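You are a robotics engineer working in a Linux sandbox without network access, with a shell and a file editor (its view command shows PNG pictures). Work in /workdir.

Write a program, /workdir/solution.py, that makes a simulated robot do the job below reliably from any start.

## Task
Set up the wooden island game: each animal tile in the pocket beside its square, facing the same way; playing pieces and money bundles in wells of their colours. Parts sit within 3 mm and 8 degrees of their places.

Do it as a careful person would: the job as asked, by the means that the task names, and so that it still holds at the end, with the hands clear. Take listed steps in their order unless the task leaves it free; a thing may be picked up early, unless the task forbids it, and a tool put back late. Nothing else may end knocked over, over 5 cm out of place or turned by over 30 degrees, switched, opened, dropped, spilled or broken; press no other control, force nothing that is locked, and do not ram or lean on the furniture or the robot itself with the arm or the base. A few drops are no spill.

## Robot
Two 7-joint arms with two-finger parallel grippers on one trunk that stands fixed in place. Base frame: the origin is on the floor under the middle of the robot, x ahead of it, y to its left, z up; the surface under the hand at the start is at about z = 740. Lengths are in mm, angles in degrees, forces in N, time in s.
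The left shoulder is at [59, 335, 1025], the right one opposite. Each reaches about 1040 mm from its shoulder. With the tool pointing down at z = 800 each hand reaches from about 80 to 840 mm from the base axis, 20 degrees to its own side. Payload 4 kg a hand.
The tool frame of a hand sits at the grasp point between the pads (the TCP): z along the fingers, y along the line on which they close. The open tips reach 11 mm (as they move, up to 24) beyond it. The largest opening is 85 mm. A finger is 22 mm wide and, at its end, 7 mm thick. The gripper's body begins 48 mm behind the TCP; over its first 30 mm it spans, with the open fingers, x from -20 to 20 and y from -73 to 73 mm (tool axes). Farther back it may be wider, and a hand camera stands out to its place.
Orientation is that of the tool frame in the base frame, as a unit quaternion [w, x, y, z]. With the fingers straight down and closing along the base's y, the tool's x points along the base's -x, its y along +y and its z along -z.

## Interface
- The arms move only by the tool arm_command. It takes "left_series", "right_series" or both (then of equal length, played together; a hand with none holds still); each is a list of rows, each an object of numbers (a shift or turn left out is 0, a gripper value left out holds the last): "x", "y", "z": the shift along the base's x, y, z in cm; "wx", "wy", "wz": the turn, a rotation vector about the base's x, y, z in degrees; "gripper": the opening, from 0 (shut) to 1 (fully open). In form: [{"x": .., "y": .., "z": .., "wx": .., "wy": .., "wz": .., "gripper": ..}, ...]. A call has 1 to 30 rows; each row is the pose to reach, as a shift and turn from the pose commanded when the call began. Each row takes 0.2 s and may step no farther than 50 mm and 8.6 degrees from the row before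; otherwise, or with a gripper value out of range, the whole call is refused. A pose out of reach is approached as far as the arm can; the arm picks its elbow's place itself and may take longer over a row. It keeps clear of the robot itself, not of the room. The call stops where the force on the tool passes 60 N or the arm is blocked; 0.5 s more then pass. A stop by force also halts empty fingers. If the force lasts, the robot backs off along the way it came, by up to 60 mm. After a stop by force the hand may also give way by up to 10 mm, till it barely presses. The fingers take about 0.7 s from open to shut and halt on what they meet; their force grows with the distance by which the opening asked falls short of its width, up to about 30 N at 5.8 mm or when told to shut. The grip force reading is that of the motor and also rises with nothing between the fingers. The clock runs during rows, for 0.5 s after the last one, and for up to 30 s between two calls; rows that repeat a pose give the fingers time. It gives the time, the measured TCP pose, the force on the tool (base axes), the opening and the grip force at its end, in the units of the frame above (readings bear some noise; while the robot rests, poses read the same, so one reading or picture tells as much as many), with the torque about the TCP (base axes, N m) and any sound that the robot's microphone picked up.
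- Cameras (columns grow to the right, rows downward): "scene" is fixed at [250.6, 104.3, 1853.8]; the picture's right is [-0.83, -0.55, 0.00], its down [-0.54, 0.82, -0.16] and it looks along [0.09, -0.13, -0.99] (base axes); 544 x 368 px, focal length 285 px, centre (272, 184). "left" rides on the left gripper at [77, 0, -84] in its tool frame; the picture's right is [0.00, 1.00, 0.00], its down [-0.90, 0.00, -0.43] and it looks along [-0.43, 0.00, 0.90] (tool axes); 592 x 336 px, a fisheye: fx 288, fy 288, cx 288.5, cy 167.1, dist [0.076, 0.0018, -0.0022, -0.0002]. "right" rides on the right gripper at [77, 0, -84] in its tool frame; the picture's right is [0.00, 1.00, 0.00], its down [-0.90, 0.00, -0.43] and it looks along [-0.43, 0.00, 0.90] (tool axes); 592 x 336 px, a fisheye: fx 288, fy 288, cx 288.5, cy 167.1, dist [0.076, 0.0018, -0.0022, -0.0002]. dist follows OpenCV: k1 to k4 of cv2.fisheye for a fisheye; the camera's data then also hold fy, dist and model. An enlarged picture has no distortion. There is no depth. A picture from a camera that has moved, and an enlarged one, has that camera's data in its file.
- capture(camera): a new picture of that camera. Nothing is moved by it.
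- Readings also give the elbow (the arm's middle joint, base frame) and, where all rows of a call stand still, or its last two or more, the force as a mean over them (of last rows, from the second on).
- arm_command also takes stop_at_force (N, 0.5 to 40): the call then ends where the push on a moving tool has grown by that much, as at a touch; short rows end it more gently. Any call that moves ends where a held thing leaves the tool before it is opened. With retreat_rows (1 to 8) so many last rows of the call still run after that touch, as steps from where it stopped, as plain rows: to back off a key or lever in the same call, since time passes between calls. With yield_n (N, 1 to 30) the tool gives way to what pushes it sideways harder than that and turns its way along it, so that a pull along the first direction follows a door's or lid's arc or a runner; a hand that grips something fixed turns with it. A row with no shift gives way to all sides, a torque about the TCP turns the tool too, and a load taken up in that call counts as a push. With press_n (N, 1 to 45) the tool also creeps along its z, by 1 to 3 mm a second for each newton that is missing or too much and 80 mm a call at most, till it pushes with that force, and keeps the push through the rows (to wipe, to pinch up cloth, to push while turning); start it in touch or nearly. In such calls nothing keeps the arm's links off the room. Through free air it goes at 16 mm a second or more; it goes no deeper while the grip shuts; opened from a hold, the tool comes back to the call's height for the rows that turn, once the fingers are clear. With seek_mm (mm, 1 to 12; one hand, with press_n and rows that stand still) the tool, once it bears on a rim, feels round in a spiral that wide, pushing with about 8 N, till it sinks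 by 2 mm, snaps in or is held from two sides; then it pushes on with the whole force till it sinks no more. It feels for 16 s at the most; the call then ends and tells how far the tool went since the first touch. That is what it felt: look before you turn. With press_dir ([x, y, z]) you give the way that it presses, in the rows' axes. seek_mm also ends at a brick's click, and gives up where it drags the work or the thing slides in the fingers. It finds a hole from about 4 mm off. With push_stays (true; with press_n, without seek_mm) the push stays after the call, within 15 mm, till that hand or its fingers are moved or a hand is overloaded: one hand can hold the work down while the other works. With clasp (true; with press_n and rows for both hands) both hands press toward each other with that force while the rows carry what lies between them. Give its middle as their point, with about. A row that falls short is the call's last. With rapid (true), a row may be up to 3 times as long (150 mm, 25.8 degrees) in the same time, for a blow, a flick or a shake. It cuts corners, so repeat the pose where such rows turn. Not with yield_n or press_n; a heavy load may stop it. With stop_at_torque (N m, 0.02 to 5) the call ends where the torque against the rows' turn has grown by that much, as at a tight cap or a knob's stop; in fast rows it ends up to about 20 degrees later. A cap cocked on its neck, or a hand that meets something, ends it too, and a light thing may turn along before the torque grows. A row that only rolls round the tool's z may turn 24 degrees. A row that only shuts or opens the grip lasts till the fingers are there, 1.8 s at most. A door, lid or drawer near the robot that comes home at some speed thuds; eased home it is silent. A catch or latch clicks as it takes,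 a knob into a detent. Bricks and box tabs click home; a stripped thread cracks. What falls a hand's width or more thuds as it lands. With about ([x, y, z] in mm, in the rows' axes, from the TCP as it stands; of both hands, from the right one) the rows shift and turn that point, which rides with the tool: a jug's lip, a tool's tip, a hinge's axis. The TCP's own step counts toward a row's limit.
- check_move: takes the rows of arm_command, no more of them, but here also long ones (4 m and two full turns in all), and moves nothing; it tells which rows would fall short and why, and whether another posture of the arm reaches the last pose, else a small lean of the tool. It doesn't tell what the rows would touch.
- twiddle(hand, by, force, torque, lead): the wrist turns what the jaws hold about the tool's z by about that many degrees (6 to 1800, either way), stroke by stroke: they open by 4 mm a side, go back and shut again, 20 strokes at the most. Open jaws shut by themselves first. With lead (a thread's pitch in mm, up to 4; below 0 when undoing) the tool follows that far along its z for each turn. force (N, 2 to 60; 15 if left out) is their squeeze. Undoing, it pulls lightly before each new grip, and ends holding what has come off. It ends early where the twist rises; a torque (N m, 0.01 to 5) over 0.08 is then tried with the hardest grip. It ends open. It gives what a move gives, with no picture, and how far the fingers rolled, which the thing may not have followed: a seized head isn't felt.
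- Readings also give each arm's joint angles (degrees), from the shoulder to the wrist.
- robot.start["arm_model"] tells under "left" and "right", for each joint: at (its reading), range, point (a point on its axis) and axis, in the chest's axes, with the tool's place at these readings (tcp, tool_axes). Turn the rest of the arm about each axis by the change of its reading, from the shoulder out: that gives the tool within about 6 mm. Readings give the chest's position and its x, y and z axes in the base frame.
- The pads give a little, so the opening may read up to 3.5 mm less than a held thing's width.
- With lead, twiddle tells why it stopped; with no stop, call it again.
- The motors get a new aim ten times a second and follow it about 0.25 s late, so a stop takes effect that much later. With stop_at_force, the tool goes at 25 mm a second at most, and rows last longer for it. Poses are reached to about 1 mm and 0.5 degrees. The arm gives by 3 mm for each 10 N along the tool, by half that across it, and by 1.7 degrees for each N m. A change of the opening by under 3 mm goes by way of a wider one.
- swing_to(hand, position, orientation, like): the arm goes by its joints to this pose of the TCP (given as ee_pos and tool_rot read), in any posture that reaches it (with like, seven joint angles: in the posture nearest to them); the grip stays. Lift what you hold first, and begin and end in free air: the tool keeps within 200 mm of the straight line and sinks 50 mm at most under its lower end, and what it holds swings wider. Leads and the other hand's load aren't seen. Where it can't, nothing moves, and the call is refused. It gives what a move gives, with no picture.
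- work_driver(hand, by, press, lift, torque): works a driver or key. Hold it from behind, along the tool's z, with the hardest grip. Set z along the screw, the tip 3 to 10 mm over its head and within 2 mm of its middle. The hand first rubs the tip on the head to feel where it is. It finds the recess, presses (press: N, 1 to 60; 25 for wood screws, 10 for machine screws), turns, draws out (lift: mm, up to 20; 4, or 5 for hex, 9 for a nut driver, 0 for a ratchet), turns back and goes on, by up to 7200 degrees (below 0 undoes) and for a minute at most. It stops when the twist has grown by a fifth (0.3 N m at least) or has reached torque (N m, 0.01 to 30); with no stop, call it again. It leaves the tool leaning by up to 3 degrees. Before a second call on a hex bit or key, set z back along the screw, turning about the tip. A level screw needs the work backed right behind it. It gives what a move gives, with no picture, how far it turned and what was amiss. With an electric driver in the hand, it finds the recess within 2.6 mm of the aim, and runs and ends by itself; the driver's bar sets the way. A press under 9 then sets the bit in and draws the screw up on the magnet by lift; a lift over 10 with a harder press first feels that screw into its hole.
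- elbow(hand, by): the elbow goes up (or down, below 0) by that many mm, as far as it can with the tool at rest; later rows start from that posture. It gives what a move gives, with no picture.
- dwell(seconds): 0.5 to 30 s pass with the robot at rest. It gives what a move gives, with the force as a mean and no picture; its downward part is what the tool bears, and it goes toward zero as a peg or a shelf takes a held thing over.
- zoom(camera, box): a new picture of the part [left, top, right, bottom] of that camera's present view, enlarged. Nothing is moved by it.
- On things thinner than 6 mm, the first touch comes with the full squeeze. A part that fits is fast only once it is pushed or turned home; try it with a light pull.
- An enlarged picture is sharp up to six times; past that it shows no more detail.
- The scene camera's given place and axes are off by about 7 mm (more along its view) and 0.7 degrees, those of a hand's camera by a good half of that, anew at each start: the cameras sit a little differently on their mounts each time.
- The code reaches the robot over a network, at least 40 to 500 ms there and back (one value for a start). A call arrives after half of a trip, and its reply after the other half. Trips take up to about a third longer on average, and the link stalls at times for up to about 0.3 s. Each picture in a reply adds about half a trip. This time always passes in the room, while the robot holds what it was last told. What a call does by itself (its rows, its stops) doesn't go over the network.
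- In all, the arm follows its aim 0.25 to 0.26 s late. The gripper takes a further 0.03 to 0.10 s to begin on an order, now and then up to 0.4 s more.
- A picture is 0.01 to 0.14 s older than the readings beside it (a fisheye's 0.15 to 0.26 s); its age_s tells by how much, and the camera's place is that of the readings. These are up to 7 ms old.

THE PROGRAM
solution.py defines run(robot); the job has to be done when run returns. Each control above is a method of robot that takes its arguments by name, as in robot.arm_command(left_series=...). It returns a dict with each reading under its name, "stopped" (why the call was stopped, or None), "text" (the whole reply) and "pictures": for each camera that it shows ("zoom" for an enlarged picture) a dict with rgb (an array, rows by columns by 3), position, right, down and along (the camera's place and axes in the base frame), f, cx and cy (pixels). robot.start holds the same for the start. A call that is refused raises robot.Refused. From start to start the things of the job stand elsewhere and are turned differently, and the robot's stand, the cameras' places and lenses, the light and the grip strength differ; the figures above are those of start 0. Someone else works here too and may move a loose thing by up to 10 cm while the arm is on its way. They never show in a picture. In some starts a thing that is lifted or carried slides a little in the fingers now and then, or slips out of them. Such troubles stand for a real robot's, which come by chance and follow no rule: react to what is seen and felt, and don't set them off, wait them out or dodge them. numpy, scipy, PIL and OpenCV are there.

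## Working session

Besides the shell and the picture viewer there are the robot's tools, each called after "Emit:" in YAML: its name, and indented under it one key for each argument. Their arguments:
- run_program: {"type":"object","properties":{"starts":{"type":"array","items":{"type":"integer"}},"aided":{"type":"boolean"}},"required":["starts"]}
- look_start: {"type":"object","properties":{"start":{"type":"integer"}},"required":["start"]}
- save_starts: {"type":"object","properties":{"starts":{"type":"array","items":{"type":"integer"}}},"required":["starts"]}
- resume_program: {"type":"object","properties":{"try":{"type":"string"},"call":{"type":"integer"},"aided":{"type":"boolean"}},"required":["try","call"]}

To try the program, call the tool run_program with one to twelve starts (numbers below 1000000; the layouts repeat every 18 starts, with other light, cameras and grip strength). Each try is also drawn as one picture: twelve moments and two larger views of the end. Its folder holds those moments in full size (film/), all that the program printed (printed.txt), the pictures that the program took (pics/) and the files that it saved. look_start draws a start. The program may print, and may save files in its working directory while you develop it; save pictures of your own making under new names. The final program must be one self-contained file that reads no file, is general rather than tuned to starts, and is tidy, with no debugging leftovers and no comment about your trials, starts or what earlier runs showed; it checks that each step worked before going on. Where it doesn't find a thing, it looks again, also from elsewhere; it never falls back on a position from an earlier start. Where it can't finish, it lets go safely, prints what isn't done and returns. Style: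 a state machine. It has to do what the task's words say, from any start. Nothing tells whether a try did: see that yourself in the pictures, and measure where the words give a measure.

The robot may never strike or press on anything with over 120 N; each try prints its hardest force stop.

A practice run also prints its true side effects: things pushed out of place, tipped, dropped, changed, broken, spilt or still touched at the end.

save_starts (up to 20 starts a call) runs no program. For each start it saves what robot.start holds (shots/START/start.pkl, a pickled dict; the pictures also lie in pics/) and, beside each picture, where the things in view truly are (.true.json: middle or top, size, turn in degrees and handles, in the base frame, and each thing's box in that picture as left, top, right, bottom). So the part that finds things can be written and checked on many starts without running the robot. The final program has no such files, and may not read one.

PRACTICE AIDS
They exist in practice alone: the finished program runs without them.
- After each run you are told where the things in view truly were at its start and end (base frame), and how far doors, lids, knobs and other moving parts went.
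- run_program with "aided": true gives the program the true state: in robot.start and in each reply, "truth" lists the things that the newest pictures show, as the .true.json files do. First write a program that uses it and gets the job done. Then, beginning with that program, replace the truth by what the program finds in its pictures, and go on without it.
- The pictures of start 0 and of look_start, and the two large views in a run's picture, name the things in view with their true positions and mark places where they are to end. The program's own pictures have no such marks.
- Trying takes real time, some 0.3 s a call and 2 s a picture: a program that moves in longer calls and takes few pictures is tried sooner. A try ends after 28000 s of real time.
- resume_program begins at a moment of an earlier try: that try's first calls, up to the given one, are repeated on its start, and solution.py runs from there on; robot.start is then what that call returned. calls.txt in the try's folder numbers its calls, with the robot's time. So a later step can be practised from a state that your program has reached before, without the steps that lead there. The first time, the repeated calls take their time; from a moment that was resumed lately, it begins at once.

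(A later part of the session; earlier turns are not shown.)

```bash
cd /workdir && cat src/c_find.py
```

```text
# ---------------------------------------------------------------------------------- finding things

def find_outlines(views, middle, area, size, dark_inside):
    """Level rectangles of this size at the height of middle, with how plainly each shows."""
    scale = 0.5
    log, seen = mosaic(views, middle, area, scale)
    rows, columns = np.int32(np.round(np.array(size[:2]) * scale / 2))
    centre = (np.array(log.shape[1::-1]) - 1) / 2
    found = []
    for yaw in range(-30, 31, 2):
        warp = cv2.getRotationMatrix2D(centre, -yaw, 1)
        turned, known = (cv2.warpAffine(image, warp, log.shape[1::-1]) for image in (log, np.float32(seen)))
        known = cv2.erode(known, np.ones((5, 5)))
        sides = []
        for (axis, half, window), way in itertools.product(((0, rows, (2 * columns - 16, 1)),
                                                            (1, columns, (1, 2 * rows - 16))), (-1, 1)):
            change = np.roll(turned, -way, axis) - np.roll(turned, way, axis)
            strength = change.mean(2) if dark_inside else np.linalg.norm(change, axis=2)
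            strength = cv2.dilate(np.clip(strength / 0.3, 0, 1), np.ones((2, 2))) * known
            sides.append(np.roll(cv2.blur(strength, window), -way * half, axis))
        scores = cv2.GaussianBlur(np.prod(np.array(sides) + 0.1, 0) ** 0.25 - 0.1, (0, 0), 0.8)
        for _ in range(3):
            _, score, _, peak = cv2.minMaxLoc(scores)
            y, x = (peak - centre - 0.5) / scale
            found.append((score, middle @ turn(z=yaw) @ shift(x, y)))
            cv2.circle(scores, peak, int(2 * columns), 0.0, -1)
    kept = []
    for score, pose in sorted(found, key=lambda item: -item[0]):
        if all(flat_distance(pose[:3, 3], other[:3, 3]) > size[1] for _, other in kept):
            kept.append((score, pose))
    return kept


def tints_within(views, middle, size):
    """The colours, without their brightness, that the views show within a level rectangle."""
    log, seen = mosaic(views, middle, size[:2], 0.1)
    return (log - log.mean(2, keepdims=True))[seen]


def whitened(log):
    """A coarse picture, taken relative to the brightest that lies near each pixel."""
    return log - cv2.GaussianBlur(cv2.dilate(log.mean(2), np.ones((7, 7))), (0, 0), 2)[..., None]


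def face_spots(view, faces, height):
    """Names and level poses at this height where the view looks like one of the faces, the likeliest first."""
    scale = 0.4
    corners = view.on_plane(box_corners((0, 0), view.clear.shape[::-1]), height)
    middle = shift(*view.aim_on(height))
    side = 16 * int(1 + scale * min(380.0, np.linalg.norm(corners - middle[:3, 3], axis=1).max()) / 8)
    size, centre = np.full(2, side / scale), np.full(2, (side - 1) / 2)
    area = cv2.GaussianBlur(whitened(view.patch(middle, size, (side, side))), (0, 0), 0.5)
    seen = cv2.erode(view.patch(middle, size, (side, side), view.clear), np.ones((7, 7))) > 0.99
    small = [cv2.resize(face, None, fx=scale, fy=scale, interpolation=cv2.INTER_AREA) for face in faces.values()]
    small = np.array([cv2.GaussianBlur(whitened(face), (0, 0), 0.8) for face in small])
    window = small.shape[2:0:-1]
    small = unit((small - small.mean((1, 2), keepdims=True)).reshape(len(small), -1)).reshape(small.shape)
    spectra = np.conj(fft.rfft2(small.transpose(3, 0, 1, 2), (side, side)))
    best, winners = np.zeros((side, side), np.float32), np.zeros((side, side, 2), int)
    for yaw in range(0, 360, 12):
        warp = cv2.getRotationMatrix2D(centre, -yaw, 1)
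        turned = cv2.warpAffine(area, warp, (side, side))
        mean, square = (cv2.blur(image, window, anchor=(0, 0)) for image in (turned, turned ** 2))
        scores = fft.irfft2(np.sum(spectra * fft.rfft2(turned.transpose(2, 0, 1))[:, None], 0))
        scores /= np.sqrt(((square - mean ** 2).sum(2) + 0.004) * np.prod(window))
        warp[:, 2] -= (np.array(window) - 1) / 2
        scores, index = (cv2.warpAffine(np.float32(image), warp, (side, side), flags=cv2.WARP_INVERSE_MAP)
                         for image in (scores.max(0), scores.argmax(0)))
        better = seen & (scores > best)
        best[better], winners[better, 0], winners[better, 1] = scores[better], index[better], yaw
    peaks = np.argwhere((best >= cv2.dilate(best, np.ones((11, 11)))) & (best > 0.66))
    return [(list(faces)[winners[row, column, 0]],
             middle @ level_pose(*([row, column] - centre) / scale, 0.0, winners[row, column, 1]))
            for row, column in sorted(peaks, key=lambda peak: -best[tuple(peak)])]


def face_seen(view, name, pose):
    """The picture on the face of a tile or bundle that has this pose."""
    return view.patch(pose @ shift(z=size_of(name)[2] / 2), FACE[kind_of(name)], FACE[kind_of(name)])


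def emblem(face, blur=0.8):
    """A face without its shading and at an even contrast, as a unit vector for comparing."""
    face = cv2.GaussianBlur(face, (0, 0), blur) - cv2.GaussianBlur(face, (0, 0), 2 * blur)
    power = cv2.GaussianBlur((face ** 2).sum(2), (0, 0), 3 * blur)
    return unit((face / np.sqrt(power + 0.3 * power.mean() + 1e-9)[..., None]).ravel())


def tint(face):
    """A face's colours without their brightness, as a unit vector for comparing."""
    face = cv2.GaussianBlur(face - face.mean(2, keepdims=True), (0, 0), 1.5)
    return unit((face - face.mean((0, 1))).ravel())


def match_face(view, name, face, pose, leeway, blurs):
    """The pose near by at which the view looks most like the face."""
    crop, gone, stiffness = view.around(pose, 70.0), np.zeros(6), 0.002 / np.array(leeway) ** 2
    grid = np.indices(face.shape[:2]).reshape(2, -1).T - (np.array(face.shape[:2]) - 1) / 2
    points = np.c_[grid, np.full(len(grid), size_of(name)[2] / 2)]
    motions = np.concatenate([np.broadcast_to(np.eye(3), (len(grid), 3, 3)),
                              np.radians(np.cross(np.eye(3), points[:, None]))], 1)
    for blur in blurs:
        goal = emblem(face, blur)
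        for _ in range(8):
            now, sight = emblem(face_seen(crop, name, pose), blur), points - apply(inverse(pose), view.eye)
            flow = motions[..., :2] - motions[..., 2:] * (sight[:, :2] / sight[:, 2:])[:, None]
            rise = np.stack(np.gradient((now + goal).reshape(face.shape) / 2, axis=(0, 1)), -1).reshape(-1, 3, 2)
            slopes = (rise @ flow.transpose(0, 2, 1)).reshape(-1, 6)
            step = np.linalg.solve(slopes.T @ slopes + np.diag(stiffness), slopes.T @ (goal - now) - stiffness * gone)
            pose, gone = pose @ twist(step), gone + step
            if np.abs(step).max() < 0.05 * blur:
                break
    return pose


def fit_face(view, name, face, guess, close=False, by_edges=True):
    """The tile or bundle with this face near a rough or a close guess, or None; its support is its likeness."""
    leeway, blurs = ((5, 5, 5, 8, 8, 8), (1.3, 0.8)) if close else ((9, 9, 9, 15, 15, 15), (2.2, 1.3, 0.8))
    pose = match_face(view, name, face, guess, leeway, blurs)
    likeness = float(emblem(face_seen(view, name, pose)) @ emblem(face))
    if not by_edges:
        return Fit(pose, likeness) if likeness > 0.7 else None
    fit = likeness > 0.62 and fit_edges(view, pose, FACE_EDGES[kind_of(name)], (4, 4, 4, 4, 4, 4), (1.2, 0.8, 0.5))
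    return replace(fit, support=likeness) if fit and fit.support > 0.6 and fit.seen > 0.5 else None


def find_faces(view, faces, height, decoys=()):
    """The face-up parts of one kind, by name, with their faces near this height; decoys are points to skip."""
    found, tried = {}, []
    for name, spot in face_spots(view, faces, height):
        if name in found and found[name].support > 0.85 or tried.count(name) > 2 or len(tried) > 16:
            continue
        if all(flat_distance(view.on_plane(view.project(decoy), height), spot[:3, 3]) > 12 for decoy in decoys):
            tried.append(name)
            fit = fit_face(view, name, faces[name], spot @ shift(z=-size_of(name)[2] / 2))
            if fit:
                seen = face_seen(view, name, fit.pose)
                fit.support, name = max((float(emblem(seen) @ emblem(face) + tint(seen) @ tint(face)) / 2, name)
                                        for name, face in faces.items())
                if fit.support > found.get(name, Fit(None, 0.7)).support:
                    found[name] = fit
    return found


def blobs(mask, scale, thin, areas):
    """Masks of the patches that are wider than thin (mm) and within the areas (square mm)."""
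    disc = cv2.getStructuringElement(cv2.MORPH_ELLIPSE, (int(thin * scale) | 1,) * 2)
    count, labels, stats, _ = cv2.connectedComponentsWithStats(cv2.morphologyEx(np.uint8(mask), cv2.MORPH_OPEN, disc))
    order = sorted(range(1, count), key=lambda index: -stats[index, 4])
    return [labels == index for index in order if areas[0] < stats[index, 4] / scale ** 2 < areas[1]][:4]


def has_ground(view, name, pose):
    """Whether a bundle at this pose shows the ground colour of the one with this name."""
    ground = rectangle((54, 26), step=4).moved(shift(-6, 0, SIZE["bundle"][2] / 2)).points
    colour = cv2.dilate(np.float32(has_paint(view.rgb, name, 0.25)), np.ones((3, 3)))
    return view.sample(colour, view.project(apply(pose, ground))).mean() > 0.6


def find_bundle(view, name, explained, floors, height):
    """The face-up bundle of this name, by colour and outline, or None.

    Explained masks what is known to be something else, and floors gives the levels near a point.
    """
    scale = view.scale_at(view.aim_on(height))
    disc = cv2.getStructuringElement(cv2.MORPH_ELLIPSE, (int(5 * scale) | 1,) * 2)
    chroma = np.ptp(view.rgb, axis=2) * (view.painted(name) & ~explained)
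    strongest = cv2.dilate(cv2.blur(chroma, disc.shape), np.ones((int(40 * scale),) * 2))
    mask = cv2.morphologyEx(np.uint8(chroma > 0.45 * strongest), cv2.MORPH_CLOSE, disc)
    cv2.drawContours(mask, cv2.findContours(mask, cv2.RETR_EXTERNAL, cv2.CHAIN_APPROX_SIMPLE)[0], -1, 1, -1)
    colour = cv2.dilate(np.float32(has_paint(view.rgb, name, 0.25)), np.ones((3, 3)))
    edges, half, fits = FACE_EDGES["bundle"], SIZE["bundle"][2] / 2, []
    for blob, way in itertools.product(blobs(mask, scale, 10, (600, 6000)), (0, 180)):
        points = view.on_plane(np.argwhere(blob)[:, ::-1], height)
        yaw = bearing(np.linalg.eigh(np.cov(points[:, :2].T))[1][:, 1])
        guess = level_pose(*points.mean(0), yaw + way) @ shift(8, 0, -half)
        pose = search_pose(view, [guess], edges, (6, 3.5, 6, 7, 5, 7), colour)
        fit = fit_edges(view, pose, edges, (9, 9, 20, 12, 12, 12), (1.2, 0.8, 0.5))
        flats = [level_pose(*view.on_plane(view.project(apply(fit.pose, (0, 0, half))), floor + 2 * half),
                            bearing(fit.pose[:3, 0])) @ shift(z=-half) for floor in floors(fit.pose[:3, 3], 22)]
        level = max((fit_edges(view, flat, edges, (2, 2, 0.03, 0.02, 0.02, 2), (1.2, 0.8, 0.5)) for flat in flats
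                     if np.abs(untwist(inverse(flat) @ fit.pose)).max() < 4), key=lambda fit: fit.support, default=fit)
        fit = level if level.support > fit.support - 0.1 else fit
        if fit.support > 0.72 and fit.seen > 0.6 and has_ground(view, name, fit.pose):
            fits.append(fit)
    return max(fits, key=lambda fit: fit.support, default=None)


def piece_match(view, pose, evidence):
    """How well a piece's silhouette agrees with the evidence: 1 its colour, -1 not, 0 unknown."""
    solids = piece_solids(pose, view.eye)
    pixels = view.project(np.vstack(solids))
    low = np.int32(np.clip(pixels.min(0) - 1, 0, evidence.shape[::-1]))
    high = np.int32(np.clip(pixels.max(0) + 2, 0, evidence.shape[::-1]))
    if (high - low).min() < 3:
        return -1.0
    shape = np.zeros((high - low)[::-1], np.uint8)
    for solid in solids:
        cv2.fillConvexPoly(shape, cv2.convexHull(np.int32((view.project(solid) - low) * 16)), 1, shift=4)
    return float(np.sum(evidence[low[1]:high[1], low[0]:high[0]] * shape))


def colour_evidence(view, name, explained):
    """1 where a view has a piece's colour, -1 where not, and less in its blurred rim and its dark, glossy sides."""
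    painted, value = view.painted(name), view.rgb.max(2)
    around = int(50 * view.scale_at(view.aim_on(TABLE_GUESS)))
    doubtful = (has_paint(view.rgb, name, 0.3) | (cv2.dilate(np.uint8(painted), np.ones((3, 3))) > 0)
                | (value < 0.55 * cv2.blur(value, (around, around))))
    return np.float32(np.where(painted, 1.0 - 0.8 * explained, view.clear * (0.8 * doubtful - 1)))


def fit_piece(view, guesses, evidence, leeway, floor=0.0):
    """The piece near the best of the guesses, or None; its support also counts its colour."""
    guesses = sorted(guesses, key=lambda pose: -piece_match(view, pose, evidence))
    model, fits = functools.partial(piece_edges, floor=floor), []
    for guess in guesses[:4]:
        fit = fit_edges(view, guess, model, leeway, (2.5, 1.5, 0.8, 0.5))
        agreement = piece_match(view, fit.pose, evidence) / max(piece_match(view, fit.pose, np.abs(evidence)), 1.0)
        if fit.support > 0.45 and fit.seen > 0.2 and agreement > 0.45:
            fits.append(replace(fit, support=(fit.support + agreement) / 2))
        if fit.support > 0.8 or agreement < 0.2:
            break
    return max(fits, key=lambda fit: fit.support, default=None)


def fit_held_piece(view, pose):
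    """The piece that was gripped at this pose, and may have slid down since; or None.

    Only its head and the rim of its foot show well between the fingers.
    """
    def ends(view, pose):
        edges = piece_edges(view, pose)
        return edges[(edges.points[:, 2] > NECK[1]) | (edges.points[:, 2] < FOOT[1] - 10)]

    view = copy.copy(view)
    view.clear = np.ones_like(view.clear)
    fit = fit_edges(view, pose, ends, (0.2, 0.2, 0.03, 0.03, 0.03, 0), (1.4, 0.8), 0.6)
    if fit.support < 0.8:
        slid = [fit_edges(view, raised(pose, -slide), ends, (0.05, 0.05, 0.5, 0.03, 0.03, 0), (1.4, 0.8), 0.6)
                for slide in np.arange(2.5, 11.0, 1.5)]
        fit = max([fit] + slid, key=lambda fit: fit.support)
    return fit if fit.support > 0.65 else None


def find_piece(view, name, explained, floors, height):
    """The piece of this name, standing or lying, or None."""
    scale = view.scale_at(view.aim_on(height))
    disc = cv2.getStructuringElement(cv2.MORPH_ELLIPSE, (int(3 * scale) | 1,) * 2)
    mask = cv2.morphologyEx(np.uint8(view.painted(name) & ~explained), cv2.MORPH_CLOSE, disc)
    evidence, best, best_score = colour_evidence(view, name, explained), None, 0.55
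    for blob in blobs(mask, scale, 5, (90, 1300)):
        pixel = np.argwhere(blob).mean(0)[::-1]
        for floor in floors(view.on_plane(pixel, height), 20):
            standing = [shift(*view.on_plane(pixel, floor + rise)[:2] + aside, floor + 20.5)
                        for rise in (12, 20, 28, 34) for aside in np.vstack([[0, 0], 3 * ring(6), 6 * ring(10)])]
            lying = [level_pose(*view.on_plane(pixel, floor + 8.5), yaw) @ turn(y=90) @ shift(z=along)
                     for yaw in range(0, 360, 10) for along in (-12, -5, 2, 9)]
            for guesses, leeway in ((standing, (9, 9, 0.05, 0.05, 0.05, 0)), (lying, (0.5, 9, 9, 15, 2, 0))):
                fit = fit_piece(view, guesses, evidence, leeway)
                if fit and floor in floors(apply(fit.pose, (0, 0, FOOT[1] - 5)), 4):
                    score = fit.support * min(1.0, piece_match(view, fit.pose, np.float32(blob)) / blob.sum()) ** 2
                    if score > best_score:
                        best, best_score = fit, score
    return best
```

```bash
cd /workdir && cat src/d_arm.py
```

```text
# ---------------------------------------------------------------------------------- the arms

SHOULDER, UPPER_ARM, FOREARM, HAND = (59.0, 335.0, 0.0), 420.8, 314.4, 309.5
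CAMERA_AT, CAMERA_PITCH = (77.0, 0.0, -84.0), 25.5
FULL_GAP = 85.0
SQUEEZE = 9.0  # how much less than a part's width the fingers are told to open
LET_GO = 3.0  # how far each finger opens to let a part go


def hand_pose(heading, pitch=0.0):
    """Fingers down, the camera on the side of the heading; pitch leans the fingers toward that side."""
    return turn(z=heading) @ turn(y=-pitch) @ turn(x=180)


def heading_of(pose):
    return bearing(pose[:3, 1]) + 90.0


def between(start, end, share, spin=None):
    """The pose on the straight way; spin is the turn about the vertical, else the shortest is taken."""
    spin = wrap(heading_of(end) - heading_of(start)) if spin is None else spin
    rest = untwist(inverse(start) @ turn(z=-spin) @ end)[3:]
    pose = turn(z=share * spin) @ start @ turn(*share * rest)
    pose[:3, 3] = start[:3, 3] + share * (end[:3, 3] - start[:3, 3])
    return pose


def steps(start, end, length=45.0, spin=None):
    """The straight way as poses that are near enough to each other for rows."""
    turning = sum(np.linalg.norm(untwist(inverse(between(start, end, share, spin))
                                         @ between(start, end, share + 0.25, spin))[3:]) for share in (0, 0.25, 0.5, 0.75))
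    count = int(max(np.linalg.norm(end[:3, 3] - start[:3, 3]) / length, turning / 8.0)) + 1
    return [between(start, end, (index + 1) / count, spin) for index in range(count)]


class Arm:
    """One arm with its gripper and camera."""

    def __init__(self, robot, side):
        self.robot, self.side = robot, side
        self.mirror = np.array([1.0, 1.0 if side == "right" else -1.0, 1.0])
        self.shoulder = robot.start["chest position"] + SHOULDER * self.mirror * [1, -1, 1]
        self.lens = robot.start["pictures"][side]
        self.errors = Errors(np.eye(4), np.eye(4), np.ones(3))
        self.read(robot.start)
        self.aim = self.pose

    def read(self, reply):
        value = lambda name: np.array(reply[f"{self.side}_{name}"], float)
        pose = shift(*value("ee_pos"))
        pose[:3, :3] = Rotation.from_quat(np.roll(value("tool_rot"), -1)).as_matrix()
        self.pose = self.errors.base @ pose
        self.gap, self.force, self.joints = float(value("finger_gap")), value("force"), value("joint angles")
        self.stopped, self.text = reply["stopped"], reply["text"]

    def allow_for(self, errors):
        self.errors, self.pose, self.aim = errors, errors.base @ self.pose, errors.base @ self.aim

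    def as_read(self, pose):
        """The pose as the robot would read it."""
        return inverse(self.errors.base) @ pose

    def posture(self, pose):
        """Elbow-up joint angles for a pose and how awkward they are; out of reach, that is infinite."""
        axes = self.mirror[:, None] * pose[:3, :3] * self.mirror
        wrist = self.mirror * (pose[:3, 3] - HAND * pose[:3, 2] - self.shoulder)
        span, from_other_shoulder = np.linalg.norm(wrist), flat_distance(wrist, (0, 2 * SHOULDER[1]))
        if not 262 < span < 724 or from_other_shoulder < 136:
            return None, np.inf
        ahead = wrist / span
        side = unit(np.array([-ahead[1], ahead[0], 0.0]))
        swivel = np.radians(np.arange(-24.0, 37.0, 6.0))[:, None]
        lean = np.arccos((UPPER_ARM ** 2 + span ** 2 - FOREARM ** 2) / (2 * UPPER_ARM * span))
        out = np.cos(swivel) * np.cross(ahead, side) - np.sin(swivel) * side
        upper = np.cos(lean) * ahead + np.sin(lean) * out
        fore = (wrist - UPPER_ARM * upper) / FOREARM
        hinge = np.cos(swivel) * side + np.sin(swivel) * np.cross(ahead, side)
        dot = lambda a, b: np.sum(a * b, -1)
        angle = lambda a, b, axis: np.degrees(np.arctan2(dot(np.cross(a, b), axis), dot(a, b)))
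        first, last = unit(np.cross(UP, upper)), unit(np.cross(fore, axes[:, 2]))
        first, last = (axis * np.where(dot(axis, hinge) < 0, -1, 1)[:, None] for axis in (first, last))
        joints = np.column_stack([angle([0, 1, 0], first, UP), angle(UP, upper, first), angle(hinge, first, upper),
                                  angle(upper, fore, hinge), angle(last, hinge, fore), angle(fore, axes[:, 2], last),
                                  angle(-axes[:, 1], last, axes[:, 2])])
        over = lambda values, easy: np.maximum(values - easy, 0.0)
        strain = (over(np.abs(joints[:, 2] + 20), 2) / 70 + over(np.abs(joints[:, 6]), 110) / 20
                  + over(np.abs(joints[:, 5]), 100) / 6 + over(-np.abs(joints[:, 5]), -20) / 8
                  + over(np.abs(joints[:, 4]), 50) / 20 + over(span, 690) / 15 + over(-span, -300) / 20
                  + over(-from_other_shoulder, -170) / 20)
        strain[(np.abs(joints) > [120, 120, 100, 143, 100, 112, 160]).any(1)] = np.inf
        return joints[np.argmin(strain)], float(strain.min())

    def spin(self, start, end):
        """The turn about the vertical from pose to pose that keeps the wrist within its range."""
        short = wrap(heading_of(end) - heading_of(start))
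        for spin in (short, short - 360 * np.sign(short)):
            rolls = [self.posture(between(start, end, share, spin))[0] for share in np.linspace(0, 1, 7)]
            if all(joints is not None for joints in rolls) and np.abs(np.diff([joints[6] for joints in rolls])).max() < 150:
                return spin
        return None

    def rows(self, poses, gap=None):
        rows, start, turned = [], self.as_read(self.aim), np.zeros(3)
        for pose in map(self.as_read, poses):
            short = untwist(pose @ inverse(start))[3:]
            turned = min(short, short - 360 * unit(short), key=lambda vector: np.linalg.norm(vector - turned))
            values = np.r_[(pose[:3, 3] - start[:3, 3]) / 10, turned]
            rows.append(dict(zip(("x", "y", "z", "wx", "wy", "wz"), values.round(4).tolist())))
            if gap is not None:
                rows[-1]["gripper"] = float(np.clip(gap / FULL_GAP, 0, 1))
        return {f"{self.side}_series": rows}

    def follow(self, poses, gap=None, **options):
        """Go through the poses; tells whether that was done without a stop."""
        for first in range(0, len(poses), 30):
            chunk = poses[first:first + 30]
            try:
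                self.read(self.robot.arm_command(**self.rows(chunk, gap), **options))
            except self.robot.Refused:
                return False
            arrived = not self.stopped and np.abs(untwist(inverse(chunk[-1]) @ self.pose)).max() < 8
            self.aim = chunk[-1] if arrived else self.pose
            if not arrived:
                return False
        return True

    def can_follow(self, poses):
        return "fall short" not in self.robot.check_move(**self.rows(poses[::-1][::len(poses) // 30 + 1][::-1]))["text"]

    def allowing(self, pose):
        """The aim for a pose near by, allowing for how far the tool now stands off its aim."""
        return shift(*(self.aim[:3, 3] - self.pose[:3, 3])) @ pose

    def set_gap(self, gap):
        self.follow([self.aim], gap)

    def move(self, pose, gap=None, length=45.0, rest=0, **options):
        return self.follow(steps(self.aim, pose, length) + [pose] * rest, gap, **options)

    def swing(self, pose, keep_posture=False):
        """Go to a pose by the joints, through free air; tells whether it got there."""
        joints, strain = (self.joints, 0.0) if keep_posture else self.posture(pose)
        if strain == np.inf:
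            return False
        goal = self.as_read(pose)
        try:
            self.read(self.robot.swing_to(hand=self.side, position=goal[:3, 3].tolist(), like=joints.tolist(),
                                          orientation=np.roll(Rotation.from_matrix(goal[:3, :3]).as_quat(), 1).tolist()))
        except self.robot.Refused:
            return False
        arrived = not self.stopped and np.abs(untwist(inverse(pose) @ self.pose)).max() < 5
        self.aim = pose if arrived else self.pose
        return arrived

    def above(self, pose, z):
        """The pose raised to at least z, and drawn in as far as the arm's reach needs."""
        pose = raised(pose, max(0.0, z - pose[2, 3]))
        wrist = pose[:3, 3] - HAND * pose[:3, 2] - self.shoulder
        excess = np.hypot(*wrist[:2]) - np.sqrt(max(712 ** 2 - wrist[2] ** 2, 0.0))
        return shift(*-max(excess, 0.0) * unit(wrist[:2])) @ pose

    def hovers_over(self, tool):
        """Whether the hand can go straight down to this pose."""
        return (flat_distance(tool[:3, 3], self.aim[:3, 3]) < 45 and self.aim[2, 3] - tool[2, 3] < 130
                and angle_between(tool[:3, 0], self.aim[:3, 0]) < 35)

    def viewpoints(self, point, distance, headings, pitches):
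        """The reachable poses that aim the camera at a point, in the order of the choices given."""
        poses = [shift(*point) @ hand_pose(heading, pitch) @ turn(y=-CAMERA_PITCH) @ shift(z=-distance)
                 @ turn(y=CAMERA_PITCH) @ inverse(shift(*CAMERA_AT)) for pitch in pitches for heading in headings]
        costs = [self.posture(pose)[1] + 0.25 * rank for rank, pose in enumerate(poses)]
        return [poses[index] for index in np.argsort(costs) if costs[index] < np.inf]

    def look(self, point=None, radius=0.0):
        """A picture of what lies within radius of a point, or of the whole table below."""
        self.read(self.robot.dwell(seconds=0.5))
        box = np.array([120.0, 0.0, 456.0, 220.0])
        if point is not None:
            x, y, z = apply(inverse(self.pose @ shift(*CAMERA_AT) @ turn(y=-CAMERA_PITCH)), point)
            middle = [self.lens["cx"], self.lens["cy"]] + self.lens["f"] * np.arctan2([y, -x], z)
            half = np.clip(self.lens["f"] * np.arctan2(radius, np.hypot(x, z)), 50, 168)
            middle = np.clip(middle, half, np.array(self.lens["rgb"].shape[1::-1]) - half)
            box = np.r_[middle - half, middle + half]
        picture = self.robot.zoom(camera=self.side, box=np.int32(box.round()).tolist())["pictures"]["zoom"]
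        return View(picture, self.as_read(self.pose), self.gap, self.errors)
```

```bash
cd /workdir && cat src/e_plan.py
```

```text
# ---------------------------------------------------------------------------------- the table

class Relief:
    """A height map of the table top, in cells of 1 mm."""
    ORIGIN, SHAPE = np.array([-200, -900]), (1400, 1800)

    def __init__(self, heights):
        self.heights = heights

    def cells(self, points):
        cells = np.int32(np.round(np.asarray(points)[..., :2] - self.ORIGIN))
        return np.clip(cells, 0, np.array(self.SHAPE) - 1)

    def add(self, points, top=None):
        """Enter the outline of these points, as high as the highest of them or as top."""
        cells = self.cells(points)
        low, high = cells.min(0), cells.max(0) + 1
        mask = cv2.fillConvexPoly(np.zeros(high - low, np.uint8), cv2.convexHull((cells - low)[:, ::-1]), 1) > 0
        window = self.heights[low[0]:high[0], low[1]:high[1]]
        window[mask] = np.maximum(window[mask], points[:, 2].max()) if top is None else top

    def under(self, points):
        cells = self.cells(points)
        return self.heights[cells[..., 0], cells[..., 1]]

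    def widened(self, by):
        return Relief(cv2.dilate(self.heights, cv2.getStructuringElement(cv2.MORPH_ELLIPSE, (2 * by + 1,) * 2)))

    def clearance(self, pose, points):
        points = apply(pose, points)
        return float((points[:, 2] - self.under(points)).min())


def slab(pose, size, margin=0.0):
    """The corners of a box that has this pose at the middle of its top."""
    half = np.array(size[:2]) / 2 + margin
    return apply(pose, box_corners((*-half, -size[2]), (*half, 0.0)))


class Table:
    """What is known about the board, the trays, the bins and the parts."""

    def __init__(self, board, views):
        self.board, self.level = board, board[2, 3] - BOARD[2]
        self.faces, self.face_merits = read_squares(views, board), {}
        self.print = np.exp(mosaic(views, board, BOARD[:2], 1.0)[0]) - 6
        self.parts, self.trays, self.bins = {}, [], []
        self.ground = self.map_ground()
        self.add_containers(views)

    def add_containers(self, views):
        """Find the trays and the bins. Neither overlaps anything, and a bin has not the table's colour."""
        x, y = self.board[:2, 3]
        bare = np.median(tints_within(views, shift(x + BOARD[0], y, self.level), BOARD), 0)
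        for found, size, outline, dark in ((self.trays, TRAY, np.subtract(TRAY, 8), True), (self.bins, BIN, BIN, False)):
            inside = box_surface(*slab(shift(), size, -25)[[0, -1]], 20.0)
            for score, pose in find_outlines(views, shift(x + 100, y, self.level + size[2]), (860, 1500), outline, dark):
                if (score > (0.6 if dark else 0.75) and self.ground.under(apply(pose, inside)).max() < self.level + 1
                        and (dark or np.mean(np.linalg.norm(tints_within(views, pose, size) - bare, axis=1) < 0.15) < 0.3)):
                    found.append(pose)
                    self.ground = self.map_ground()

    def map_ground(self):
        ground = Relief(np.full(Relief.SHAPE, self.level, np.float32))
        ground.add(slab(self.board, BOARD))
        for name in names_of("tile") + names_of("bundle"):
            ground.add(apply(self.seat(name), corners_of(name, -1.0)), self.board[2, 3] - RECESS)
        for pose in self.trays:
            ground.add(slab(pose, TRAY))
        for pose in self.bins:
            ground.add(slab(pose, BIN, 3))
            ground.add(slab(raised(pose, HEAP), BIN, -25))
        return ground

    def seat(self, name):
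        return self.board @ seat_on_board(name)

    def on_board(self, pose, margin=0.0):
        return bool((np.abs(apply(inverse(self.board), pose[:3, 3])[:2]) < np.array(BOARD[:2]) / 2 + margin).all())

    def sight_board(self, view, hidden=(), afar=False):
        """The board's fit in this view, or None. The board is noted there, with what lies on it."""
        view, guess = view.without(self.solids() + list(hidden)), self.board
        if afar:
            guess = spot_board([view], guess, (800, 800), range(-45, 46, 3))[1]
        fit = fit_board(view, guess)
        if fit:
            board = level_pose(*fit.pose[:2, 3], self.board[2, 3], bearing(fit.pose[:3, 0]))
            self.parts.update({name: board @ inverse(self.board) @ pose
                               for name, pose in self.parts.items() if self.on_board(pose)})
            self.board = board
            self.ground = self.map_ground()
        return fit

    def floors(self, point, reach):
        """The levels that a part can rest on within reach of a point."""
        levels = self.ground.under(point[:2] + np.vstack([[0, 0], reach * ring(12)]))
        return sorted({float(level) for level in levels if level < self.level + BIN[2] / 2})

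    def relief(self, but=None):
        """The height map with all known parts but one."""
        relief = Relief(self.ground.heights.copy())
        for name, pose in self.parts.items():
            if name != but and kind_of(name) == "piece":
                for solid in solids_of(name, pose):
                    relief.add(solid)
            elif name != but:
                for cell in itertools.product((-1, 0, 1), repeat=2):
                    relief.add(apply(pose, corners_of(name) * [1 / 3, 1 / 3, 1] + size_of(name) / 3 * [*cell, 0]))
        return relief

    def solids(self):
        return [solid for name, pose in self.parts.items() for solid in solids_of(name, pose, 1.0)]

    def explained(self, view, name, others):
        """The mask of what may have this part's colour and is known to be something else."""
        plane = np.array([[0, 1, (1 - BOARD[0]) / 2], [1, 0, (1 - BOARD[1]) / 2], [0, 0, 0], [0, 0, 1]])
        camera = np.array([[view.f, 0, view.centre[0], 0], [0, view.f, view.centre[1], 0], [0, 0, 1, 0]])
        printed = cv2.dilate(np.uint8(has_paint(self.print, name, 0.2)), np.ones((5, 5)))
        mask = cv2.warpPerspective(printed, camera @ inverse(view.pose) @ self.board @ plane, view.clear.shape[::-1])
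        for pose in self.bins:
            view.paint(mask, slab(pose, BIN, 2), 1)
        for other, pose in others.items():
            if other != name and kind_of(other) != "piece":
                view.paint(mask, apply(pose, corners_of(other, 1.0)), 1)
        return mask > 0

    def evidence(self, view, name):
        return colour_evidence(view, name, self.explained(view, name, {}))

    def find(self, view, wanted=None):
        """The fits of the parts that this view shows; the wanted one is looked for harder."""
        height = min(float(self.ground.under(view.aim_on(self.level))) / 2 + self.level / 2 + 17, self.level + 25)
        tiles = {name: face for name, face in self.faces.items() if kind_of(name) == "tile"}
        squares = [(self.board @ square_on_board(name))[:3, 3] for name in tiles]
        found = find_faces(view, tiles, height, squares)
        for name in names_of("bundle") + names_of("piece"):
            others = {other: pose for other, pose in self.parts.items() if self.on_board(pose)}
            explained = self.explained(view, name, others | {other: fit.pose for other, fit in found.items()})
            if kind_of(name) == "piece":
                fit = find_piece(view, name, explained, self.floors, height)
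            else:
                fit = find_bundle(view, name, explained, self.floors, height + 3)
                fit = fit and self.learn_face(view, name, fit)
            if fit:
                found[name] = fit
        for more in (4, 18) if wanted in self.faces else ():
            if wanted not in found:
                faces = tiles if wanted in tiles else {wanted: self.faces[wanted]}
                fit = find_faces(view, faces, height + more, squares).get(wanted)
                if fit and (wanted in tiles or has_ground(view, wanted, fit.pose)):
                    found[wanted] = fit
        return found

    def learn_face(self, view, name, fit):
        """Keep the clearest picture of a bundle's whole face; a poorer fit is checked against that."""
        if name in self.faces and fit.support < 0.95:
            fit = fit_face(view, name, self.faces[name], fit.pose)
        elif view.shows(apply(fit.pose, FACE_EDGES["bundle"].points)) > 0.999:
            merit = fit.support ** 4 * view.scale_at(fit.pose[:3, 3])
            if merit > self.face_merits.get(name, 0.0):
                self.faces[name], self.face_merits[name] = face_seen(view, name, fit.pose), merit
        return fit

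    def track(self, view, name, guess):
        """The fit of a part that is thought to be near a pose, or None."""
        if kind_of(name) == "piece":
            guesses = [guess @ shift(x, y) for x, y in np.vstack([[0, 0], 2 * ring(6)])]
            return fit_piece(view, guesses, self.evidence(view, name), (1, 1, 0.1, 0.1, 0.1, 0))
        starts = [guess, raised(guess, -6)] + [guess @ shift(x, y) for x, y in 4 * ring(6)]
        return next(filter(None, (fit_face(view, name, self.faces[name], start, close=True) for start in starts)), None)

    def track_held(self, view, name, guess):
        """The fit of the part in the fingers, or None."""
        if kind_of(name) == "piece":
            return fit_held_piece(view, guess)
        return (self.track(view, name, guess)
                or find_faces(view, {name: self.faces[name]}, guess[2, 3] + size_of(name)[2] / 2).get(name))

    def seated(self, view, name):
        """Whether this view shows the part down in its recess."""
        board = self.sight_board(view, solids_of(name, self.seat(name), 3.0))
        if not board:
            return False
        seat = board.pose @ seat_on_board(name)
        if kind_of(name) == "piece":
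            fit = fit_piece(view, [seat], self.evidence(view, name), (3, 3, 0.05, 0.05, 0.05, 0), self.board[2, 3] + 1)
        else:
            plain_edges = kind_of(name) == "tile"  # a bundle's outline blends with the frame of its well
            fit = name in self.faces and fit_face(view, name, self.faces[name], seat, True, plain_edges)
        if not fit:
            return False
        errors = apply(inverse(seat) @ fit.pose, corners_of(name)) - corners_of(name)
        return bool(np.linalg.norm(errors.mean(0)[:2]) < 1.8 and np.abs(errors).max() < 2.5)


# ---------------------------------------------------------------------------------- planning

@dataclass
class Grip:
    """The tool's pose in a part's frame, the part's width between the pads, and a cost."""
    tool: np.ndarray
    width: float
    cost: float


@dataclass
class Move:
    """One part's way from where it lies to a goal: its seat, or a spot to be gripped anew."""
    arm: Arm
    grip: Grip
    gap: float
    cost: float
    goal: np.ndarray = None
    final: bool = True


def grip_at(size, heading, pitch, corner, low, cost):
    """The grip on a box whose lowest fingertip corner is at corner along the heading, low over its base."""
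    width = size[0 if heading % 180 else 1]
    tool = (turn(z=heading) @ shift(corner, 0, low - size[2] / 2) @ hand_pose(0, pitch)
            @ shift(11 if pitch >= 0 else -11, 0, -tip_reach(width - 1)))
    return Grip(tool, width, cost)


def is_lying(name, pose):
    return kind_of(name) == "piece" and abs(pose[2, 2]) < 0.7


def grips_on(name, pose):
    """The ways to hold a part that has this pose, such that it can be set down upright."""
    size = size_of(name)
    if is_lying(name, pose):
        return [grip_at(size, bearing(-pose[2, :2]), pitch, corner, 1.5, cost)
                for pitch, corner, cost in ((65, -1.8, 0.0), (50, -3.5, 1.5))]
    piece, grips = kind_of(name) == "piece", []
    for heading, (pitch, corner, cost) in itertools.product(
            range(0, 360, 30 if piece else 90),
            ((0, -11, 0), (15, -7, 0.8), (-15, 7, 1.6), (30, -3, 2.2), (-30, 3, 4.0), (45, 0, 5.0))):
        room = 0.0 if piece else size[1 if heading % 180 else 0] / 2 - 11
        for slide, low in itertools.product({0.0, -room, room}, (4.3, 6.5) if piece else (4.5, 7.5)):
            grips.append(grip_at(size, heading, pitch, corner + slide, low, cost + abs(slide) / 9 + 2.5 * (low > 5)))
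    return grips


def grips_on_lying(pose):
    """The ways to hold a lying piece from above, across its foot or from end to end."""
    level = turn(z=bearing(pose[2, :2]) + 180) @ turn(y=-90)
    grips = [grip_at(SIZE["piece"][::-1], heading, pitch, corner - 10 * np.cos(np.radians(heading)), low,
                     cost + 2.5 * (low > 5))
             for heading in (0, 90, 180, 270) for low in (2.5, 5.5)
             for pitch, corner, cost in ((0, -11, 0), (15, -7, 0.8), (-15, 7, 1.6), (30, -3, 2.2))]
    return [replace(grip, tool=level @ grip.tool) for grip in grips]


def approach_of(tool):
    """The most upward way along which the open fingers clear what lies between them."""
    return unit(UP - tool[2, 1] * tool[:3, 1])


class Planner:
    """Chooses the arm, the grip and, if need be, a spot on the way for one part."""

    def __init__(self, table, arms, name, doubts):
        self.table, self.arms, self.name, self.doubts = table, arms, name, doubts
        self.relief = table.relief(but=name)
        self.tight, self.roomy = self.relief.widened(1), self.relief.widened(5)

    def room_cost(self, tool, width, gap):
        """The cost of the hand's nearness to things at this pose and on the way in."""
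        points = hand_points(round(gap))
        way_in = [shift(*back * approach_of(tool)) @ tool for back in (0, 12, 30)]
        if (self.tight.clearance(tool, hand_points(round(width))) < 0.1
                or min(self.tight.clearance(pose, points) for pose in way_in) < 0.1):
            return np.inf
        return 1.5 * (self.roomy.clearance(tool, points) < 0.1)

    def picks(self, pose, limit=np.inf, grips=None):
        """The possible ways to take the part from a pose, the cheapest first."""
        moves = []
        for grip in grips or grips_on(self.name, pose):
            if grip.cost > limit:
                continue
            tool = pose @ grip.tool
            gaps = [min(grip.width + 2 * margin, FULL_GAP) for margin in (6.5, 3.5)]
            cost, gap = min((self.room_cost(tool, grip.width, gap) + 0.7 * rank, gap) for rank, gap in enumerate(gaps))
            for arm in self.arms if cost < np.inf else ():
                doubt = sum(weight for other, failed, weight in self.doubts
                            if other is arm and angle_between(failed[:3, 0], tool[:3, 0]) < 10)
                reach = flat_distance(arm.shoulder, tool[:3, 3]) / 500 + 0.8 * (not arm.hovers_over(tool))
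                moves.append(Move(arm, grip, gap, grip.cost + cost + doubt + reach + arm.posture(tool)[1]))
        return sorted((move for move in moves if move.cost < np.inf), key=lambda move: move.cost)

    def put(self, pick, pose, goal):
        """The pick completed to a move that ends at the goal, or None."""
        start, options = pose @ pick.grip.tool, []
        if self.relief.clearance(goal, box_surface(*corners_of(self.name, -1.0)[[0, -1]], 6.0)) < -RECESS - 1:
            return None
        for yaw in range(0, 360, 30) if kind_of(self.name) == "piece" and goal[2, 2] > 0.9 else (0,):
            end = goal @ turn(z=yaw) @ pick.grip.tool
            cost = self.room_cost(end, pick.grip.width, pick.grip.width + 2 * LET_GO)
            if cost < np.inf:
                cost += pick.arm.posture(end)[1] + abs(wrap(heading_of(end) - heading_of(start))) / 300
                options.append((cost, yaw, end))
        for cost, yaw, end in sorted(option for option in options if option[0] < np.inf):
            if pick.arm.spin(raised(start, 40), raised(end, 40)) is not None:
                return replace(pick, cost=pick.cost + cost, goal=goal @ turn(z=yaw))
        return None

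    def direct(self, pose, limit=np.inf):
        """The cheapest move from a pose into the seat, or None."""
        best = None
        for pick in () if is_lying(self.name, pose) else self.picks(pose, limit):
            if pick.cost > (best.cost if best else limit):
                break
            move = self.put(pick, pose, self.table.seat(self.name))
            if move and move.cost < (best.cost if best else limit):
                best = move
        return best

    def spots(self):
        """Free, level places between the board, trays and bins; the middle ones first."""
        table = self.table
        rim = [slab(table.board, BOARD)] + [slab(pose, TRAY) for pose in table.trays] + [slab(pose, BIN) for pose in table.bins]
        outline = cv2.convexHull(np.float32(np.vstack(rim)[:, :2]))
        around = np.vstack([radius * ring(24) for radius in np.arange(4, size_of(self.name)[0] / 2 + 26, 7)])
        spots = []
        for spot in itertools.product(range(260, 800, 25), range(-500, 501, 25)):
            heights = self.relief.under(spot + around)
            if np.ptp(heights) < 1 and heights[0] < table.level + TRAY[2] + 1 and cv2.pointPolygonTest(outline, spot, True) > 30:
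                spots.append(shift(*spot, heights[0] + size_of(self.name)[2] / 2))
        spots.sort(key=lambda spot: flat_distance(spot[:3, 3], (420, 0)))
        return [spot for index, spot in enumerate(spots)
                if all(flat_distance(spot[:3, 3], other[:3, 3]) > 30 for other in spots[:index])][:40]

    def relay(self, pose, limit):
        """The cheapest move to a spot from which the part can go into its seat, or None."""
        picks, options = self.picks(pose), []
        yaws = (0,) if kind_of(self.name) == "piece" else range(0, 360, 90)
        for spot, yaw in itertools.product(self.spots(), yaws):
            goal = spot @ turn(z=yaw)
            first = next(filter(None, (self.put(pick, pose, goal) for pick in picks[:8] if pick.cost < limit)), None)
            second = first and self.direct(goal, min(limit - first.cost, 7.0))
            if second:
                limit = first.cost + second.cost
                options.append(replace(first, cost=limit, final=False))
                if len(options) > 2 or limit < picks[0].cost + 2.5:
                    break
        return options[-1] if options else None

    def shunt(self, pose):
        """The move that takes a lying piece, as it lies, to a spot where it can be stood up; or None."""
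        picks = self.picks(pose, grips=grips_on_lying(pose))[:6]
        for spot, yaw in itertools.product(self.spots()[:12], (0, 45, -45, 90, -90, 135, -135, 180)):
            goal = (raised(spot, FOOT[0] - size_of(self.name)[2] / 2) @ turn(z=bearing(pose[:3, 2]) + yaw)
                    @ turn(y=90) @ turn(z=-bearing(-pose[2, :2])))
            first = next(filter(None, (self.put(pick, pose, goal) for pick in picks)), None)
            second = first and next(filter(None, (self.put(pick, goal, spot) for pick in self.picks(goal))), None)
            if second and second.cost < 5:
                return replace(first, final=False)
        return None

    def aside(self, move, pose):
        """The move that takes a held part from this pose to the nearest free spot, or None."""
        spots = sorted(self.spots(), key=lambda spot: flat_distance(spot[:3, 3], pose[:3, 3]))
        yaw = 0.0 if kind_of(self.name) == "piece" else bearing(pose[:3, 0])
        found = next(filter(None, (self.put(move, pose, spot @ turn(z=yaw)) for spot in spots)), None)
        return found and replace(found, final=False)

    def plan(self):
        pose = self.table.parts[self.name]
        move = self.direct(pose)
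        if move and move.cost < 7:
            return move
        move = self.relay(pose, move.cost - 3 if move else np.inf) or move
        return move or (self.shunt(pose) if is_lying(self.name, pose) else None)


def next_probe(misses):
    """How far a recess most likely lies from where it is seen, after misses at these offsets."""
    grid = 0.25 * (np.indices((25, 25)).reshape(2, -1).T - 12)
    near = lambda spot: np.linalg.norm(grid - spot, axis=1) < 0.7
    belief = np.exp(-np.linalg.norm(grid, axis=1) / 0.6)
    for miss in misses:
        belief[near(miss)] *= 0.2
    return max(grid, key=lambda spot: belief[near(spot)].sum())
```

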